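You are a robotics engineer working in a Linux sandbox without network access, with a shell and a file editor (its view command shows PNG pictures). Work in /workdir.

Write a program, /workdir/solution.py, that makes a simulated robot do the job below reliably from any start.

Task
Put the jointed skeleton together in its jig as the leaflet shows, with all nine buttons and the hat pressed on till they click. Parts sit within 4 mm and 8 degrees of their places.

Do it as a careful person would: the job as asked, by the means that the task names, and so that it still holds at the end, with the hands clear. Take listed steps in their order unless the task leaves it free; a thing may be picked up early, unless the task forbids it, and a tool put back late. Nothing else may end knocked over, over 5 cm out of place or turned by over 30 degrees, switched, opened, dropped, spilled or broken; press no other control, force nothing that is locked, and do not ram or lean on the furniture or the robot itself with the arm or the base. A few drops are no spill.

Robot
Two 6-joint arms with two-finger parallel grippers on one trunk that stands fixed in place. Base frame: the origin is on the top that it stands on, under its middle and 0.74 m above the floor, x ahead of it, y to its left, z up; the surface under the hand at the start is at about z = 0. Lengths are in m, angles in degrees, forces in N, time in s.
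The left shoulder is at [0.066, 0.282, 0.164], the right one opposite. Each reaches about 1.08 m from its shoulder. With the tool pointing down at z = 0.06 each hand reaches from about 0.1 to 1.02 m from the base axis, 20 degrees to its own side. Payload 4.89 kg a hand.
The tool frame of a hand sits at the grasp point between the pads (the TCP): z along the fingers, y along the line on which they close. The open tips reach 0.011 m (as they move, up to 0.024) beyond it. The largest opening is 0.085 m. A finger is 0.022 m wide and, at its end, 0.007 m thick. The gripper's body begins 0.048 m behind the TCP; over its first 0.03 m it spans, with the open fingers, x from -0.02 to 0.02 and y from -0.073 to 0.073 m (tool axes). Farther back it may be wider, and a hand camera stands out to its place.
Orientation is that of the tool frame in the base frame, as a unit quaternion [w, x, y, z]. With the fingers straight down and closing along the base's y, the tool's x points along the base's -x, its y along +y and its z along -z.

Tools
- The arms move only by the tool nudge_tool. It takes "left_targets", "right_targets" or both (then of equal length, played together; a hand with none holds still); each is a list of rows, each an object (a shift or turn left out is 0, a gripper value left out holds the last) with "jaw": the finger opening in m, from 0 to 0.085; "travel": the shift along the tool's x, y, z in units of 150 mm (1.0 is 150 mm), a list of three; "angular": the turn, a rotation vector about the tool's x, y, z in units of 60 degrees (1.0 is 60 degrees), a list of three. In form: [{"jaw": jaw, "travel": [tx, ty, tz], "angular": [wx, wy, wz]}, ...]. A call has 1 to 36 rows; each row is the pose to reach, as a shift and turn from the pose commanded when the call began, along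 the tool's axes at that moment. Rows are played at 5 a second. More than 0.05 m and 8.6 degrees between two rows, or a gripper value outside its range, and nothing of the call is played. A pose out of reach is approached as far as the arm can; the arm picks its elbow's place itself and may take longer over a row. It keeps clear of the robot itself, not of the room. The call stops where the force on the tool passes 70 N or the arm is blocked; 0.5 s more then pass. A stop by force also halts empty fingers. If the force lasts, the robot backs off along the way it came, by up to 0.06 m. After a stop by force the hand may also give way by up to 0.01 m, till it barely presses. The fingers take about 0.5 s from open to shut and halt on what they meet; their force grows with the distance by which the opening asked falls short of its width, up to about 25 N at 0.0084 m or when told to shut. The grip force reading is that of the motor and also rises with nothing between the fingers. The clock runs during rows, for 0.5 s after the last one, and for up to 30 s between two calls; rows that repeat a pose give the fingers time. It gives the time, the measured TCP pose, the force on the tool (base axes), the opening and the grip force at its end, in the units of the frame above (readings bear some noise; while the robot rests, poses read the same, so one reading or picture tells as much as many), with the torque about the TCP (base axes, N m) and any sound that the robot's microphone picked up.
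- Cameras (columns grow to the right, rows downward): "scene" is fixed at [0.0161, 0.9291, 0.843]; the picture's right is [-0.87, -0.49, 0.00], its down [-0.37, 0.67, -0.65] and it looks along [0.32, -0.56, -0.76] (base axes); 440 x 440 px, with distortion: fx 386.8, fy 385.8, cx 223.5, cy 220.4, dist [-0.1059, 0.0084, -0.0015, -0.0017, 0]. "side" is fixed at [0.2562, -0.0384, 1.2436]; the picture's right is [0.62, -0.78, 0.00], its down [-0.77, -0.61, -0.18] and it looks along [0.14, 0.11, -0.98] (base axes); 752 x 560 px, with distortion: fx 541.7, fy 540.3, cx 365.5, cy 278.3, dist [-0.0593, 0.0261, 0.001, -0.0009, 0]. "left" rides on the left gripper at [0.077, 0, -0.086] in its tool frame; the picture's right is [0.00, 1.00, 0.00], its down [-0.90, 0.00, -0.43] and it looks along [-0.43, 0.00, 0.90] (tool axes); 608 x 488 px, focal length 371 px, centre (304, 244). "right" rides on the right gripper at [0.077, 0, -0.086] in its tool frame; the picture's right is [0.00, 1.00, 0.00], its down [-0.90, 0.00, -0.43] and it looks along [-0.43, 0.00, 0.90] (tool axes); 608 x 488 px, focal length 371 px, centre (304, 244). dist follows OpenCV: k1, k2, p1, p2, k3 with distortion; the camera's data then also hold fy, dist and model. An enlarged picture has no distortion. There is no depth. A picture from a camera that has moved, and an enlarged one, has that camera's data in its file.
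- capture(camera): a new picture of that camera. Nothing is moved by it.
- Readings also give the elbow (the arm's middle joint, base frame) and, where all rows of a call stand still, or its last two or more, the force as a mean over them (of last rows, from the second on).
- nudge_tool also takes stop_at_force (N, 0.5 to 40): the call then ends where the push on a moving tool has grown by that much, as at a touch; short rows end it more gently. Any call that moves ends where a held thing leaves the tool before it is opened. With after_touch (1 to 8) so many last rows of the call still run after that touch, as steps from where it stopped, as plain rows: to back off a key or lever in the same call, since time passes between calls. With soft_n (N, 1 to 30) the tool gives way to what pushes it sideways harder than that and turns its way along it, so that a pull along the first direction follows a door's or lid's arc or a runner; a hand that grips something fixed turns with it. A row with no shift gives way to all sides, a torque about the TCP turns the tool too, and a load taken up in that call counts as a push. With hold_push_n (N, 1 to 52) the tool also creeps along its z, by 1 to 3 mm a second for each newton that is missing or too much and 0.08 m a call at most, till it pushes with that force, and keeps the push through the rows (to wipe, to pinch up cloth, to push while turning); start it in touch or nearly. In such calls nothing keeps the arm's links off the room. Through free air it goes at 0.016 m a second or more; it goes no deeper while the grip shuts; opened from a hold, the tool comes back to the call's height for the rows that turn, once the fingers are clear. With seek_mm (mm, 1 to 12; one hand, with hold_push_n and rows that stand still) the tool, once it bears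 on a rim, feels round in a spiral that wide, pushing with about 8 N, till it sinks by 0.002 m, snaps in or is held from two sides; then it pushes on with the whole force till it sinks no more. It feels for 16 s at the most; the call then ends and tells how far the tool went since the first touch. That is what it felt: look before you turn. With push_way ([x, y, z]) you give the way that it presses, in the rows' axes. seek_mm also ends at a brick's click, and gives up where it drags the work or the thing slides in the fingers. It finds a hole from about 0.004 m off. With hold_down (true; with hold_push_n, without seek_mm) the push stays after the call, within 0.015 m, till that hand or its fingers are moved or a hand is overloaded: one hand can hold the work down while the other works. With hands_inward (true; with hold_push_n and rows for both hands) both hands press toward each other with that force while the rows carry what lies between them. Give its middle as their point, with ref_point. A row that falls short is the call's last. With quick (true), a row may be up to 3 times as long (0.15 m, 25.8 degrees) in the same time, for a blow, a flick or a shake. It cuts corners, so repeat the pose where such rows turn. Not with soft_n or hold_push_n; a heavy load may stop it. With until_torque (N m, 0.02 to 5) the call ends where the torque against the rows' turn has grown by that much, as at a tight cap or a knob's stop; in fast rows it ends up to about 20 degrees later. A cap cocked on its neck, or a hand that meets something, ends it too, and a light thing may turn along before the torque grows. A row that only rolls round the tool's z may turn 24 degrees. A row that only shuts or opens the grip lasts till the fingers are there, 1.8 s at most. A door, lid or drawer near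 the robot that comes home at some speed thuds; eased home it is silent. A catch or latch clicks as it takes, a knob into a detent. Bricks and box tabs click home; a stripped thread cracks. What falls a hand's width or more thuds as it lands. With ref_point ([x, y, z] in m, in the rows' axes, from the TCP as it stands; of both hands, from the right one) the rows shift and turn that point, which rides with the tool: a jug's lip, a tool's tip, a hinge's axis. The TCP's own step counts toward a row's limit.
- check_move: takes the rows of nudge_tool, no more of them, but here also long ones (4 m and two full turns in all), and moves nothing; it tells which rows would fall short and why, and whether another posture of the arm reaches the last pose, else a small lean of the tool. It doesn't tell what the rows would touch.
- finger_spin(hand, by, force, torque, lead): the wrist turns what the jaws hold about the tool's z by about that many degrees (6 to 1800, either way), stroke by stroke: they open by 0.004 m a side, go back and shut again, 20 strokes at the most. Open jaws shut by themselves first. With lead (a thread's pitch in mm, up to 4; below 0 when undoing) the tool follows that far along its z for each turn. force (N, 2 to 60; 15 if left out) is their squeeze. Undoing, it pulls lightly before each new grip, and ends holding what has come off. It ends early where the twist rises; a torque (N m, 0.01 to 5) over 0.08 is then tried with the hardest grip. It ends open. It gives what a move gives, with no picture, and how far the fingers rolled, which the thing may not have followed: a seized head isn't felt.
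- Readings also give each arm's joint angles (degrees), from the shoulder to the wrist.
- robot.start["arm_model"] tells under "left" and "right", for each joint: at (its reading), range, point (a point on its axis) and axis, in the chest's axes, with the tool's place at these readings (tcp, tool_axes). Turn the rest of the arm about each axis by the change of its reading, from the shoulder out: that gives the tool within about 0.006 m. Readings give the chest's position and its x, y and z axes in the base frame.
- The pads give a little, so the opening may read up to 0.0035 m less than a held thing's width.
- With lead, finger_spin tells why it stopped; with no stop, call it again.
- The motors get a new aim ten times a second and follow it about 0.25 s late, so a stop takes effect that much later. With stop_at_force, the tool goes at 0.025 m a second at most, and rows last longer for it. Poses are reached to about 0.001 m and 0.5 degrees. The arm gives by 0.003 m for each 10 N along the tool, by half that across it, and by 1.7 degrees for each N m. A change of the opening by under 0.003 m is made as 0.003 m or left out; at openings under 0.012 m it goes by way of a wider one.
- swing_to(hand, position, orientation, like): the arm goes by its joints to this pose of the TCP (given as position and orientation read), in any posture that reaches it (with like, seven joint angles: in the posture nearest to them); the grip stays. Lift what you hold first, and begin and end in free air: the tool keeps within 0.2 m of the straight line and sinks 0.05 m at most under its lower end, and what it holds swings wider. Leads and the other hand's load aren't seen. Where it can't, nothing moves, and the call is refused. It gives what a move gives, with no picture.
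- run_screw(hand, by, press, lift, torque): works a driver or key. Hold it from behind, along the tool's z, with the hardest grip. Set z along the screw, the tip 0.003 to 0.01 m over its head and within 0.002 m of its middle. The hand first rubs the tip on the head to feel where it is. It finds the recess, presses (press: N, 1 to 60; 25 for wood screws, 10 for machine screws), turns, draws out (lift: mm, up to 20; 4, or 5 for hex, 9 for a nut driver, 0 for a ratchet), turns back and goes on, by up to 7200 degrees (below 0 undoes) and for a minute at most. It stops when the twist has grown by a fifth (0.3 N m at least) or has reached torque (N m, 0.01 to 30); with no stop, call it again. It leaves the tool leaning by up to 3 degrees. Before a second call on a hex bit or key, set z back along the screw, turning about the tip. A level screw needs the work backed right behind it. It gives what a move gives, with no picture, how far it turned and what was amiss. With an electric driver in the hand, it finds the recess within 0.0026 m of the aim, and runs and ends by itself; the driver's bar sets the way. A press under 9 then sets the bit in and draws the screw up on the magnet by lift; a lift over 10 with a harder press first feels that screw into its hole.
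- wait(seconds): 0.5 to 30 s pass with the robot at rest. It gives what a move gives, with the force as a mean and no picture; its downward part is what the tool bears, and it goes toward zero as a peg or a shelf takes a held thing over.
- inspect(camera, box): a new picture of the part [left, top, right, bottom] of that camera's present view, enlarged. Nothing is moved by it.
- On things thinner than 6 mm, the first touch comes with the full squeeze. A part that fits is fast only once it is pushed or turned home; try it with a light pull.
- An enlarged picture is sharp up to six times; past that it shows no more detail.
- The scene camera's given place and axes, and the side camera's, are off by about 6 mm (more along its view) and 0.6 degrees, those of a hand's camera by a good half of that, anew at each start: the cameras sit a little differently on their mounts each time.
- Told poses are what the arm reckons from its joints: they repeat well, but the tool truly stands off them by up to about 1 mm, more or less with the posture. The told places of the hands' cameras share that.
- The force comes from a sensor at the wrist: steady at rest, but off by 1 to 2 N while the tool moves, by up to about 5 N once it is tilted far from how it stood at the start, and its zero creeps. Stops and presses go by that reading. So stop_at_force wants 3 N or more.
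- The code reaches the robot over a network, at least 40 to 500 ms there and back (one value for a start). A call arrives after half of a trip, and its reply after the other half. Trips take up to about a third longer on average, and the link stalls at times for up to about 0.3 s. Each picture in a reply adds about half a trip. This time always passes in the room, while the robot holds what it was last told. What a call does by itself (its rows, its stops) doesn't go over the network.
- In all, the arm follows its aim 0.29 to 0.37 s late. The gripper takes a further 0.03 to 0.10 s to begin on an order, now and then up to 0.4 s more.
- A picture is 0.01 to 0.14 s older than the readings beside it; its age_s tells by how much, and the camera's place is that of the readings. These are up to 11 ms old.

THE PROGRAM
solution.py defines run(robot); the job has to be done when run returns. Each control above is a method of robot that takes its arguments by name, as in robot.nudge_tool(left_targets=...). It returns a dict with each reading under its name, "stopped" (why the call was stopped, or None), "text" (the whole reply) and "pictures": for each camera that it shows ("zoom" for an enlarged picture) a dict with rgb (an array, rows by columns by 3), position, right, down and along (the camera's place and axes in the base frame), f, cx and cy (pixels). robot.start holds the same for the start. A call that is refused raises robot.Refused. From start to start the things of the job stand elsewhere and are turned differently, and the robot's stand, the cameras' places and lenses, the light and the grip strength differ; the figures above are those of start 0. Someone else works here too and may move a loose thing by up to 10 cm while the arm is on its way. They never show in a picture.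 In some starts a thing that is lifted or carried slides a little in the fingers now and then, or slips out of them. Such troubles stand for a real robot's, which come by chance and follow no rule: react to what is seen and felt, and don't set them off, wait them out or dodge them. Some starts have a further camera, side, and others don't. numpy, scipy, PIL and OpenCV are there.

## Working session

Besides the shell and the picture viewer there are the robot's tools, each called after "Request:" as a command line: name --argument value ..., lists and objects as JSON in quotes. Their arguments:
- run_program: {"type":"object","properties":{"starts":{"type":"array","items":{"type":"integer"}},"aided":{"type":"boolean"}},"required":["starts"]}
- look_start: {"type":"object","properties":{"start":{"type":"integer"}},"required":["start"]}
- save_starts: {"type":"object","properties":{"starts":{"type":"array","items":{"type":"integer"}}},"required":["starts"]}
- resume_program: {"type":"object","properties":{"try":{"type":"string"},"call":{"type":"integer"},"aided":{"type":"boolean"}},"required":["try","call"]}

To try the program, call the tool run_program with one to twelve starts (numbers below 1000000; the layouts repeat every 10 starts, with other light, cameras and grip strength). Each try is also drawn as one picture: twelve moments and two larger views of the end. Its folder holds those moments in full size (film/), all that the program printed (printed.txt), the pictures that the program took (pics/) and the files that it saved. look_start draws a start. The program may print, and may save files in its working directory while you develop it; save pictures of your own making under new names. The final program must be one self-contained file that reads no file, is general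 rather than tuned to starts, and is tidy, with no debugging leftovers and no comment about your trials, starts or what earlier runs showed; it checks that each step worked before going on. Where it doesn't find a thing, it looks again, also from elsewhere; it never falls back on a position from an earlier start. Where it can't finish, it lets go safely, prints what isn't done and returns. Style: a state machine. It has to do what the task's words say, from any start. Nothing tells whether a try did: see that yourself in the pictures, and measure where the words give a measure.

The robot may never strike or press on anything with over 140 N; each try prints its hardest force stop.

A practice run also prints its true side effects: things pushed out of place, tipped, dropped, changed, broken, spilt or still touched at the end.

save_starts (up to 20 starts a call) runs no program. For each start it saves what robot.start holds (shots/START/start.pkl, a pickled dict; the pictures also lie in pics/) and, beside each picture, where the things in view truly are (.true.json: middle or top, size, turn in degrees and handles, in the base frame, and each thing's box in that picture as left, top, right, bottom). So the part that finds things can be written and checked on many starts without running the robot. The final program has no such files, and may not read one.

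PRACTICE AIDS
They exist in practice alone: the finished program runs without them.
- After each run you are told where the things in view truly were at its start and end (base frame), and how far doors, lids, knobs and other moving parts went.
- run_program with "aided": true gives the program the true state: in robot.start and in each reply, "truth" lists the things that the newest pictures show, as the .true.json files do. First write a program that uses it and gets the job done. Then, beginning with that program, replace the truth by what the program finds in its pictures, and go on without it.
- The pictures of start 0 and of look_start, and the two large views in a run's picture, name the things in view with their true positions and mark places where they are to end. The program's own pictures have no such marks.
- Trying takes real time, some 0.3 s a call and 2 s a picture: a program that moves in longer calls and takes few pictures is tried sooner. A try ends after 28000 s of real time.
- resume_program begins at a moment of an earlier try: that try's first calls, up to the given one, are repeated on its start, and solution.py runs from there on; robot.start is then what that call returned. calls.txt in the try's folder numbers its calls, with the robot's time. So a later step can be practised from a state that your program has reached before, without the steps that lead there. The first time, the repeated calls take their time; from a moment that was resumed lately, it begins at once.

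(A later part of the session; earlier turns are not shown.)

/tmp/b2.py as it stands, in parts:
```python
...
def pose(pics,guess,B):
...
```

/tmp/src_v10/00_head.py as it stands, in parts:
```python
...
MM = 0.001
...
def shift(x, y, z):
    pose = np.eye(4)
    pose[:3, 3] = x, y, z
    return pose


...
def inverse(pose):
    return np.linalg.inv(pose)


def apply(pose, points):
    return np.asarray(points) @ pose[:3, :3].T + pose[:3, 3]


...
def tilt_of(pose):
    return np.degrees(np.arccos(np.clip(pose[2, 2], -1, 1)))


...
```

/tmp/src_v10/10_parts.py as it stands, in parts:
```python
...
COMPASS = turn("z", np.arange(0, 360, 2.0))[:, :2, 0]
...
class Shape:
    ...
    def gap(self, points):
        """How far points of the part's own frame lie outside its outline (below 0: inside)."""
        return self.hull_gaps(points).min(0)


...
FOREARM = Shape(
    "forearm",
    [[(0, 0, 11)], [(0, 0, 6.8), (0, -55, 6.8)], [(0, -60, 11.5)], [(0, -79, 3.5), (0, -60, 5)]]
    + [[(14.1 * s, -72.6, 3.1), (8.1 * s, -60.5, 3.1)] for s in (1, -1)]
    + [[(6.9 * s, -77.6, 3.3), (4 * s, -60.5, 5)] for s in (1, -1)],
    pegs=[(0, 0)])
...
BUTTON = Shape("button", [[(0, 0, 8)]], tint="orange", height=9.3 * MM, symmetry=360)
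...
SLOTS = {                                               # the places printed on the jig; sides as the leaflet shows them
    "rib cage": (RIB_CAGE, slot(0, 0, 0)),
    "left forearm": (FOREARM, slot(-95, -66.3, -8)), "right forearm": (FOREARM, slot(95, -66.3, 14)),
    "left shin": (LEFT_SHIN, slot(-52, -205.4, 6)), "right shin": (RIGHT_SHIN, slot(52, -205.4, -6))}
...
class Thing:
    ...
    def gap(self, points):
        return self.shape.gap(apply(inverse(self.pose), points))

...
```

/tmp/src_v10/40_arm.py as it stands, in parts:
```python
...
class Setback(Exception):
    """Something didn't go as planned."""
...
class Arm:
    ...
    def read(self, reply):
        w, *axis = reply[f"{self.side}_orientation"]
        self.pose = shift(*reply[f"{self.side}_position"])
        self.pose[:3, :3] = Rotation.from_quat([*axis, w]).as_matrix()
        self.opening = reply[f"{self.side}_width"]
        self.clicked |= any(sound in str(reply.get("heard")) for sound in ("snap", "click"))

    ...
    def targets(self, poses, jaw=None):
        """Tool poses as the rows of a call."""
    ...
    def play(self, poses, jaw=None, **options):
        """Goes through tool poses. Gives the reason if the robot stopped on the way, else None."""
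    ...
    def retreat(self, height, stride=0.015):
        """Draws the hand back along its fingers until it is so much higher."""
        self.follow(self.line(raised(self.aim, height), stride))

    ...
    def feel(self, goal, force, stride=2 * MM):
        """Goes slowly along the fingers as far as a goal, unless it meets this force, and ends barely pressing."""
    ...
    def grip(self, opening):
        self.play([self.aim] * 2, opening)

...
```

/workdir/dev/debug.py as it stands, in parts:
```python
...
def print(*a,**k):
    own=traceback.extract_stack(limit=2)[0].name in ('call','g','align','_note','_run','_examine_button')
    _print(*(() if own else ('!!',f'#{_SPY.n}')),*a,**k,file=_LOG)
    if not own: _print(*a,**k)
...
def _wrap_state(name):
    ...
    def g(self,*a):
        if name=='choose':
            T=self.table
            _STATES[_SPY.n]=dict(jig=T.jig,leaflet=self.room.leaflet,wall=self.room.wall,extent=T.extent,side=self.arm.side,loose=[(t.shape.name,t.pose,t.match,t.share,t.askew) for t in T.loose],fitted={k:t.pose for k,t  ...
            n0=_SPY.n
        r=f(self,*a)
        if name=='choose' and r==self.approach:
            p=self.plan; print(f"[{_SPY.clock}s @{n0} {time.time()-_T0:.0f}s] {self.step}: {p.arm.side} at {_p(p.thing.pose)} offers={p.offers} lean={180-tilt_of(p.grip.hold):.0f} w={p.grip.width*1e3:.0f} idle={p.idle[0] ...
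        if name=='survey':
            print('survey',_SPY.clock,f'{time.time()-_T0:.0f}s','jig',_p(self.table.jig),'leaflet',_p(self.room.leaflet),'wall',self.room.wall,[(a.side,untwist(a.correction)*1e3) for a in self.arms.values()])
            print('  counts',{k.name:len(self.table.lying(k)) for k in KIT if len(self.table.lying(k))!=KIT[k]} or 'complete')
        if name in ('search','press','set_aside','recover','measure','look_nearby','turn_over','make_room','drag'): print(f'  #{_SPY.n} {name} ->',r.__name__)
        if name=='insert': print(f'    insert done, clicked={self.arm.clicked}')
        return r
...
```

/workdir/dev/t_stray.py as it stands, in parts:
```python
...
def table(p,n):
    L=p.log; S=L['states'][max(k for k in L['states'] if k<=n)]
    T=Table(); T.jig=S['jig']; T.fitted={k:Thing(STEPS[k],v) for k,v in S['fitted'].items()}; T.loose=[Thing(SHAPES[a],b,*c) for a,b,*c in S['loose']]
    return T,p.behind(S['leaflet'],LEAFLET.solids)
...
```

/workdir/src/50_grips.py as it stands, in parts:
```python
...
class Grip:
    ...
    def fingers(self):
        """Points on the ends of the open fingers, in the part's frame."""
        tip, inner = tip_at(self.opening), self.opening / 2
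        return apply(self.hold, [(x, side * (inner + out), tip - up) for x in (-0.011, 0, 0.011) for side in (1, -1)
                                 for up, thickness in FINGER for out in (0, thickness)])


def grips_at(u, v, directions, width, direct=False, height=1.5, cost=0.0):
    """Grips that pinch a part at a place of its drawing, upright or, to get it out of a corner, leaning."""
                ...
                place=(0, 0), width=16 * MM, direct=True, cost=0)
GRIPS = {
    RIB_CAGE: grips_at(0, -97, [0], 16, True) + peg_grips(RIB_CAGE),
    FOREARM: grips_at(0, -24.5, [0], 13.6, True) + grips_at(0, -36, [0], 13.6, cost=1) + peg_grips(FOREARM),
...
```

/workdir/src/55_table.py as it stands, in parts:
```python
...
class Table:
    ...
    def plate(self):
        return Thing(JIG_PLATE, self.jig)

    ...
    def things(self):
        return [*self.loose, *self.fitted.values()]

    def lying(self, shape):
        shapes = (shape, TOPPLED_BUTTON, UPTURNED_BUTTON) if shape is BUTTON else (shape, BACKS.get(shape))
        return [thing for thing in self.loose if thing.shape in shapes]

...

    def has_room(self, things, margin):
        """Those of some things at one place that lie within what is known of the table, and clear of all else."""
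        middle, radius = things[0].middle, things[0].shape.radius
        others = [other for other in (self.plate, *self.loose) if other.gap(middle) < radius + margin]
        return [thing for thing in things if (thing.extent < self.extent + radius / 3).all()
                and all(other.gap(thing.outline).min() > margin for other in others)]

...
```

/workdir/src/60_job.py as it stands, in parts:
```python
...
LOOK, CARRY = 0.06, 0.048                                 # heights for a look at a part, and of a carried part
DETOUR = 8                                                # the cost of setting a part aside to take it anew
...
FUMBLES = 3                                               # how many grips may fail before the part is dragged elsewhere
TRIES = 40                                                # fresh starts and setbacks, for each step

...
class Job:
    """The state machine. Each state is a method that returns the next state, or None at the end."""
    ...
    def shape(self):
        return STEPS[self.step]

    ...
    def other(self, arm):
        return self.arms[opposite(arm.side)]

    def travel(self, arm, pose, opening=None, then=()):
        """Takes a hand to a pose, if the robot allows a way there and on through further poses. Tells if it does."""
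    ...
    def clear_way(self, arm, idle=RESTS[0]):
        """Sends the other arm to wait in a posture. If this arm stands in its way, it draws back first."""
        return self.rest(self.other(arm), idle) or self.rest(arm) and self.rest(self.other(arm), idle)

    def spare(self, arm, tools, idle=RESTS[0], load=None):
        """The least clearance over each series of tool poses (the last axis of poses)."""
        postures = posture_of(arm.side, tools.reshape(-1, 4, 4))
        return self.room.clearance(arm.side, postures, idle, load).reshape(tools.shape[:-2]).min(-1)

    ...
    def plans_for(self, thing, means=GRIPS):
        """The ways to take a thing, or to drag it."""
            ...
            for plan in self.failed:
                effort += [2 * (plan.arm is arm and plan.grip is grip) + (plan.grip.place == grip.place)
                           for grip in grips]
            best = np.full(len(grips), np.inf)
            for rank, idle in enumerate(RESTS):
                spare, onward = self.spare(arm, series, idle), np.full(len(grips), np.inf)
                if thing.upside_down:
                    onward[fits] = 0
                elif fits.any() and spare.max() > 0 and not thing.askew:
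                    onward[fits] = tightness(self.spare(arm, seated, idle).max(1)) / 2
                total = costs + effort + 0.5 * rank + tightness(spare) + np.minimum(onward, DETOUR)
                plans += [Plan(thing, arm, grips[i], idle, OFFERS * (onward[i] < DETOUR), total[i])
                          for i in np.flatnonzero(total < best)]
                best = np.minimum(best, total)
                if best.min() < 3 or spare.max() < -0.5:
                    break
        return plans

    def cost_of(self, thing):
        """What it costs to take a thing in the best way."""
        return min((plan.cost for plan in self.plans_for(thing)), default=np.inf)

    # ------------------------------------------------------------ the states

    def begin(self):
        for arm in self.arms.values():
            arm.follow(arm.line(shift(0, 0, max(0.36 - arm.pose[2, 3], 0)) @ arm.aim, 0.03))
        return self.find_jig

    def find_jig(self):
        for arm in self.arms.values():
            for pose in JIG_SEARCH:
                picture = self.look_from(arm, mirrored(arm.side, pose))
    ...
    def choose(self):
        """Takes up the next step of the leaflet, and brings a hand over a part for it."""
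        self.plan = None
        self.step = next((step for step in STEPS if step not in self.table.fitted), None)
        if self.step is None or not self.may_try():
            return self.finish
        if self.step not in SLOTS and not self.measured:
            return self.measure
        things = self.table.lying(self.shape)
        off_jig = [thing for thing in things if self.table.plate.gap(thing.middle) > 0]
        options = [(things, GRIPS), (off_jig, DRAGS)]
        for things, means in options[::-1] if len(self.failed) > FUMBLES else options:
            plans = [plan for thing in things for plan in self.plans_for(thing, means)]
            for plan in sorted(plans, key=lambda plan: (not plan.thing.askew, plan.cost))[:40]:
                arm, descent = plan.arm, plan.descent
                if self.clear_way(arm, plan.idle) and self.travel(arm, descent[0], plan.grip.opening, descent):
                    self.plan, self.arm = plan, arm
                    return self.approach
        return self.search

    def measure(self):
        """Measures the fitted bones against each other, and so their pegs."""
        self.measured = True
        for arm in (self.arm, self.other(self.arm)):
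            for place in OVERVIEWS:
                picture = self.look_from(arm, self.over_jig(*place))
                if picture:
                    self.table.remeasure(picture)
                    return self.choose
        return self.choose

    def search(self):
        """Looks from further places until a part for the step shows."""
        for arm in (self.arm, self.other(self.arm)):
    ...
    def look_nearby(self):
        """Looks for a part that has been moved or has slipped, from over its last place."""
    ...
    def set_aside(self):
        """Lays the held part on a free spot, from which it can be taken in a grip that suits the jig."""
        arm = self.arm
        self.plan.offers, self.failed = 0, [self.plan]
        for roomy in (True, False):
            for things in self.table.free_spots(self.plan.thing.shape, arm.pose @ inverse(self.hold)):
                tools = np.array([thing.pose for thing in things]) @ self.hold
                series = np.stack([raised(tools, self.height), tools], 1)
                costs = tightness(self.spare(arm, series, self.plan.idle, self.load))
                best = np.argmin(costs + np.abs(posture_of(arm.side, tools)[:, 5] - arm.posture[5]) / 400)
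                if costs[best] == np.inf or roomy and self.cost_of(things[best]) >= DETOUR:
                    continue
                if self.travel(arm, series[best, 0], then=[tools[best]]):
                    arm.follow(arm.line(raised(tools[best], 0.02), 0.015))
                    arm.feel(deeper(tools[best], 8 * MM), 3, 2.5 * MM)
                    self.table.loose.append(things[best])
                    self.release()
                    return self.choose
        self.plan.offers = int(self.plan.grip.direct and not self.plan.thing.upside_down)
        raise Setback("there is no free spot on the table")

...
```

```bash
cd /workdir && cp /tmp/src_v10/50_grips.py /tmp/src_v10/60_job.py src/ && python3 - <<'EOF'
def sub(f,a,b):
    f='src/'+f; s=open(f).read(); assert s.count(a)==1,(a,s.count(a)); open(f,'w').write(s.replace(a,b))
sub('50_grips.py','''GRIPS = {
''','''PUSHES = grips_at(0, 0, range(0, 180, 45), 0, height=2.5)
GRIPS = {
''')
J='60_job.py'
sub(J,'''    def plans_for(self, thing):
        """The ways to take a thing."""
        grips = GRIPS[thing.shape]
''','''    def plans_for(self, thing, grips=None):
        """The ways to take a thing."""
        grips = grips or GRIPS[thing.shape]
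''')
sub(J,'''                elif spare.max() > 0 and not thing.askew:''','''                elif fits.any() and spare.max() > 0 and not thing.askew:''')
sub(J,'''        plans = [plan for thing in self.table.lying(self.shape) for plan in self.plans_for(thing)]
        for plan in sorted(plans, key=lambda plan: (not plan.thing.askew, plan.cost))[:60]:
            arm, descent = plan.arm, plan.descent
            if self.clear_way(arm, plan.idle) and self.travel(arm, descent[0], plan.grip.opening, descent):
                self.plan, self.arm = plan, arm
                return self.approach
        return self.search
''','''        things = self.table.lying(self.shape)
        plans = [plan for thing in things for plan in self.plans_for(thing)] if len(self.failed) <= FUMBLES else []
        for plan in sorted(plans, key=lambda plan: (not plan.thing.askew, plan.cost))[:40]:
            if self.take_up(plan):
                return self.approach
        return self.shove if things else self.search

    def shove(self):
        """Pushes a part that can't be gripped where it lies to a better place, with the shut fingers."""
        thing = max(self.table.lying(self.shape), key=lambda thing: thing.askew)
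        fumbled, self.failed = len(self.failed) > FUMBLES, []
        for behind, there in sorted(self.table.shoves(thing), key=lambda shove: self.cost_of(shove[1])):
            way = there.pose @ inverse(thing.pose)
            for plan in sorted(self.plans_for(behind, PUSHES), key=lambda plan: plan.cost)[:6]:
                arm, end = plan.arm, way @ plan.tool
                if plan.cost < 30 and self.spare(arm, end[None], plan.idle) > 0 and self.take_up(plan, [end]):
                    self.table.loose.remove(thing)
                    self.lost_at = there.middle
                    arm.grip(0)
                    arm.feel(plan.tool, 6, 4 * MM)
                    arm.play(arm.line(way @ arm.aim, 5 * MM), stop_at_force=10)
                    arm.retreat(LOOK)
                    return self.look_nearby
        return self.choose if fumbled else self.search
''')
sub(J,'''TRIES = 40 ''','''FUMBLES = 3                                               # how many grips may fail before the part is pushed elsewhere
TRIES = 40 ''')
sub(J,'''    # ------------------------------------------------------------ the states
''','''    def cost_of(self, thing):
        """What it costs to take a thing in the best way."""
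        return min((plan.cost for plan in self.plans_for(thing)), default=np.inf)

    def take_up(self, plan, then=()):
        """Brings a hand to where a plan begins, if the robot allows all of it. Tells if it does."""
        arm, descent = plan.arm, plan.descent
        if not self.clear_way(arm, plan.idle) or not self.travel(arm, descent[0], plan.grip.opening, [*descent, *then]):
            return False
        self.plan, self.arm = plan, arm
        return True

    # ------------------------------------------------------------ the states
''')
sub(J,"roomy and all(plan.cost >= DETOUR for plan in self.plans_for(things[best])):","roomy and self.cost_of(things[best]) >= DETOUR:")
T='55_table.py'
sub(T,'''    def has_room(self, things, margin):''','''    def has_room(self, things, margin, ignoring=None):''')
sub(T,'''        others = [other for other in (self.plate, *self.loose) if other.gap(middle) < radius + margin]
''','''        others = [other for other in (self.plate, *self.loose)
                  if other is not ignoring and other.gap(middle) < radius + margin]
''')
open('src/'+T,'a').write('''
    def shoves(self, thing):
        """Where the fingers can come down behind a thing to push it, each with the thing as it would then lie."""
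        centre = apply(thing.pose, (*GRIPS[thing.shape][0].place, 0))[:2]
        for way in COMPASS[::23]:
            line = np.pad(centre - np.arange(0, 0.15, 2 * MM)[:, None] * way, ((0, 0), (0, 1)))
            behind = Thing(BUTTON, shift(*line[np.argmax(thing.gap(line) > 0.014)]))
            for length in (0.05, 0.09):
                there = replace(thing, pose=shift(*length * way, 0) @ thing.pose)
                if self.has_room([there], 3 * MM, thing):
                    yield behind, there
''')
EOF
sed -i "s/'make_room','drag')/'make_room','shove')/g" dev/debug.py; awk 'length>120{print FILENAME":"FNR":"length": "$0}' src/*.py
python3 dev/mkresume.py 044_start121 129 141 && cat >> /tmp/resume.py <<'EOF'
def _EXTRA(job):
    job.step='right forearm'; t=job.table.lying(FOREARM)[0]; job.table.loose.remove(t); job.arm=job.arms['right']
    job.lost_at=job.arm.pose[:3,3]
    job.look_nearby()
    job.table.seats=lambda step:[job.table.jig@SLOTS['rib cage'][1]]
    for step in ('right forearm','left shin','left thigh','skull','hat','neck button','left upper arm'):
        job.step=step; before=job.table.lying(job.shape)[0].middle; t0=time.time()
        r=job.shove()
        if r!=job.look_nearby: print(step,'no shove'); continue
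        want=job.lost_at; known=list(job.table.loose); job.look_nearby()
        print(step,'lean',round(180-tilt_of(job.plan.grip.hold)),'from',before*1e3,'to',want*1e3,'found',[(t.shape.name,t.middle*1e3) for t in job.table.loose if t not in known and np.linalg.norm(t.middle-want)<0.09])
    return job.finish
EOF
./build.sh /tmp/resume.py
```

```text
1829 solution.py
```

Request:
resume_program --try "043_start121" --call 141

```text
start 121: the program ran to its end; ended at 467 s after 103 calls; force stops 0; side effects: none; picture: runs/048_start121/film.png
truly, at the start (base frame, m): rib cage middle [0.194, 0.204, 0.011], turned 55.0 degrees; forearm bone middle [0.199, 0.431, 0.011], turned 47.0 degrees; shin bone middle [0.277, 0.343, 0.011], turned -81.0 degrees; forearm bone middle [0.307, -0.435, 0.011], turned 142.0 degrees; shin bone middle [0.62, -0.597, 0.011], turned -66.0 degrees; skull middle [0.498, -0.711, 0.007], turned -130.0 degrees; upper arm bone middle [0.403, 0.339, 0.004], turned 65.0 degrees; thigh bone middle [0.378, 0.214, 0.004], turned -137.0 degrees; upper arm bone middle [0.298, -0.715, 0.004], turned -65.0 degrees; thigh bone middle [0.57, -0.491, 0.004], turned -37.0 degrees; orange button middle [0.665, 0.193, 0.006], turned -120.0 degrees; orange button middle [0.459, 0.154, 0.006], turned 43.0 degrees; orange button middle [0.297, 0.422, 0.006], turned -138.0 degrees; orange button middle [0.451, 0.193, 0.006], turned -168.0 degrees; orange button middle [0.427, -0.465, 0.006], turned -142.0 degrees; orange button middle [0.146, -0.484, 0.006], turned 142.0 degrees
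truly, at the end (base frame, m): rib cage middle [0.296, -0.121, 0.02], turned 0.0 degrees; forearm bone middle [0.205, 0.288, 0.005], turned 140.0 degrees; shin bone middle [0.29, 0.33, 0.011], turned -82.0 degrees; forearm bone middle [0.195, -0.157, 0.02], turned -8.0 degrees; shin bone middle [0.62, -0.597, 0.011], turned -66.0 degrees; skull middle [0.485, -0.724, 0.007], turned -112.0 degrees; upper arm bone middle [0.385, 0.276, 0.004], turned 47.0 degrees; thigh bone middle [0.378, 0.214, 0.004], turned -137.0 degrees; upper arm bone middle [0.298, -0.715, 0.004], turned -65.0 degrees; thigh bone middle [0.534, -0.494, 0.004], turned -37.0 degrees; orange button middle [0.665, 0.193, 0.006], turned -120.0 degrees; orange button middle [0.459, 0.154, 0.006], turned 43.0 degrees; orange button middle [0.297, 0.422, 0.006], turned -138.0 degrees; orange button middle [0.451, 0.193, 0.006], turned -168.0 degrees; orange button middle [0.341, -0.469, 0.006], turned -143.0 degrees; orange button middle [0.146, -0.484, 0.006], turned 142.0 degrees
right forearm lean 15 from [173.23 326.32  16.85] to [182.64 236.81  16.85] found [('forearm', array([204.01, 287.27,  18.37]))]
left shin lean 30 from [276.72 343.88   7.98] to [316.12 313.1    7.98] found [('left shin', array([289.8 , 331.52,   8.12]))]
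left thigh lean 15 from [ 570.22 -490.13    8.01] to [ 480.44 -496.41    8.01] found [('thigh', array([ 534.24, -492.82,    8.15]))]
skull lean 0 from [ 497.72 -709.36    7.99] to [ 407.93 -715.64    7.99] found [('skull', array([ 485.84, -722.64,    8.13]))]
hat lean 15 from [ 233.96 -613.37    7.93] to [ 323.96 -613.37    7.93] found [('hat', array([ 311.97, -612.66,    8.11]))]
neck button lean 0 from [ 427.27 -463.54    9.3 ] to [ 337.49 -469.82    9.3 ] found [('button', array([ 275.5 , -532.4 ,    9.32])), ('button', array([ 341.  , -468.05,    9.32])), ('button', array([ 404.44, -521.23,    9.3 ]))]
left upper arm lean 15 from [403.08 339.9    8.09] to [412.49 250.4    8.09] found [('upper arm', array([385.39, 277.13,   8.12]))]
Not done: right forearm, left shin, right shin, left upper arm, right upper arm, left thigh, right thigh, skull, neck button, left shoulder button, right shoulder button, left elbow button, right elbow button, left hip button, right hip button, left knee button, right knee button, hat.
```

```bash
cd /workdir && grep -v "pic#\|!!\|look_nearby ->" runs/048_start121/log.txt | cut -c1-170 | head -50
```

```text
    #158 r n=16 [6] -> p=[176.6 377.8  27.3] F=[0.9, -0.4, 1.1] w=0.0  
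       short -1.1 side [0.18 0.31]
    #159 r n=19 [10] -> p=[186.5 288.4  27.7] F=[0.6, 0.2, 0.2] w=0.0  
  #160 shove -> look_nearby
    #164 check: 36 rows: left hand would fall short: row 36 (row 36: the arm would meet the robot's body; short by 0.013 m and 430.0 degrees; another posture of the arm r
    #165 check: 36 rows: left hand would fall short: row 36 (row 36: the arm would meet the robot's body; short by 0.013 m and 430.0 degrees; another posture of the arm r
    #166 check: 36 rows: left hand would fall short: row 35, 36 (row 35: the arm would meet the robot's body; short by 0.026 m and 424.0 degrees; another posture of the a
    #167 check: 36 rows: left hand would fall short: row 35, 36 (row 35: the arm would meet the robot's body; short by 0.026 m and 395.0 degrees; another posture of the a
    #168 check: 36 rows: left hand would fall short: row 35, 36 (row 35: the arm would meet the robot's body; short by 0.026 m and 424.0 degrees; another posture of the a
    #169 check: 36 rows: left hand would fall short: row 35, 36 (row 35: the arm would meet the robot's body; short by 0.026 m and 395.0 degrees; another posture of the a
    #170 check: 36 rows: left hand would fall short: row 36 (row 36: the arm would meet the robot's body; short by 0.013 m and 430.0 degrees; another posture of the arm r
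    #171 check: 36 rows: left hand would fall short: row 36 (row 36: the arm would meet the robot's body; short by 0.013 m and 430.0 degrees; another posture of the arm r
    #172 check: 36 rows: left hand would fall short: row 36 (row 36: the arm would meet the robot's body; short by 0.013 m and 430.0 degrees; another posture of the arm r
    #173 check: 36 rows: left hand would fall short: row 36 (row 36: the arm would meet the robot's body; short by 0.013 m and 430.0 degrees; another posture of the arm r
    #174 check: 36 rows: left hand would fall short: row 35, 36 (row 35: the arm would meet the robot's body; short by 0.026 m and 396.0 degrees; another posture of the a
    #175 check: 36 rows: left hand would fall short: row 36 (row 36: the arm would meet the robot's body; short by 0.014 m and 427.0 degrees; another posture of the arm r
    #176 check: 36 rows: left hand would fall short: row 35, 36 (row 35: the arm would meet the robot's body; short by 0.026 m and 424.0 degrees; another posture of the a
    #184 l n=18 [6] -> p=[263.  356.2  29.2] F=[-0.4, 1.4, -1.6] w=0.0  
       short 0.2 side [-0.85 -0.3 ]
    #185 l n=11 [10] -> p=[288.  337.2  29.7] F=[-0.1, 0.8, -1.2] w=0.0  STOP
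  #186 shove -> look_nearby
    #197 r n=16 [6] -> p=[ 599.9 -490.1   28.4] F=[1.8, 0.1, 0.1] w=0.0  
       short 0.2 side [0.38 0.13]
    #198 r n=18 [10] -> p=[ 551.7 -494.1   30.5] F=[0.5, -0.2, 0.7] w=0.0  STOP
  #199 shove -> look_nearby
    #206 r n=15 [6] -> p=[ 532.3 -684.    26.8] F=[0.7, -0.5, 0.5] w=0.0  
       short 0.5 side [0.23 0.01]
    #207 r n=18 [10] -> p=[ 442.5 -689.9   26.4] F=[1.2, 0.1, 0.0] w=0.0  
  #208 shove -> look_nearby
    #215 r n=15 [6] -> p=[ 197.5 -612.7   27.8] F=[0.6, 0.0, -0.4] w=0.0  
       short -0.2 side [ 1.37 -0.62]
    #216 r n=19 [10] -> p=[ 286.7 -612.2   27.5] F=[0.2, 0.3, -0.6] w=0.0  
  #217 shove -> look_nearby
    #224 r n=15 [6] -> p=[ 450.6 -460.8   26.2] F=[0.5, 0.3, 1.0] w=0.0  
       short -0.1 side [-0.6  -1.07]
    #225 r n=19 [10] -> p=[ 360.4 -467.5   26.6] F=[1.5, 0.0, 0.3] w=0.0  
  #226 shove -> look_nearby
    #234 r n=16 [6] -> p=[395.6 364.4  28.5] F=[1.2, 0.2, 1.4] w=0.0  
       short 0.7 side [-2.03 -2.42]
    #235 r n=19 [10] -> p=[405.2 275.5  28.2] F=[0.9, 0.7, 1.2] w=0.0  
  #236 shove -> look_nearby
END clock 466.8 calls 244 pics 10 152s
```

```bash
cd /workdir && python3 - <<'EOF'
def sub(f,a,b):
    f='src/'+f; s=open(f).read(); assert s.count(a)==1,(a,s.count(a)); open(f,'w').write(s.replace(a,b))
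J='60_job.py'
sub(J,'''        plans = [plan for thing in things for plan in self.plans_for(thing)] if len(self.failed) <= FUMBLES else []
''','''        stuck = len(self.failed) > FUMBLES and all(self.table.plate.gap(thing.middle) > 0 for thing in things)
        plans = [] if stuck else [plan for thing in things for plan in self.plans_for(thing)]
''')
EOF
cat > dev/stress2.py <<'EOF'

# ================================================================ practice drops along the way
_travel=Job.travel; _DROPPED=set(); _RNG=[]
def travel(self,arm,pose,opening=None,then=()):
    who=traceback.extract_stack(limit=2)[0].name
    if who not in ('carry','set_aside') or self.step in _DROPPED: return _travel(self,arm,pose,opening,then)
    if not _RNG: _RNG.append(np.random.default_rng(int(abs(self.table.jig[0,3])*1e7)%100000))
    rng=_RNG[0]; _DROPPED.add(self.step)
    if rng.random()>(0.1 if self.shape is BUTTON else 0.65): return _travel(self,arm,pose,opening,then)
    def follow(poses,jaw=None):
        k=int(rng.uniform()**1.5*len(poses)); poses=list(poses)[:k+3]
        if k>15: arm.play(poses[:k-10]); poses=poses[k-10:]; k=10
        t=arm.targets(poses); t[f'{arm.side}_targets'][k]['jaw']=min(arm.opening+0.012,0.085)
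        arm.read(self.robot.nudge_tool(**t)); arm.aim=arm.pose
        raise Setback('DROP '+str(np.int32(poses[k][:3,3]*1e3)))
    arm.follow=follow
    try: return _travel(self,arm,pose,opening,then)
    finally: del arm.follow
Job.travel=travel
EOF
awk 'length>120{print FILENAME":"FNR":"length": "$0}' src/*.py; cp -r src /tmp/src_v11; ./build.sh dev/stress2.py
```

```text
1824 solution.py
```

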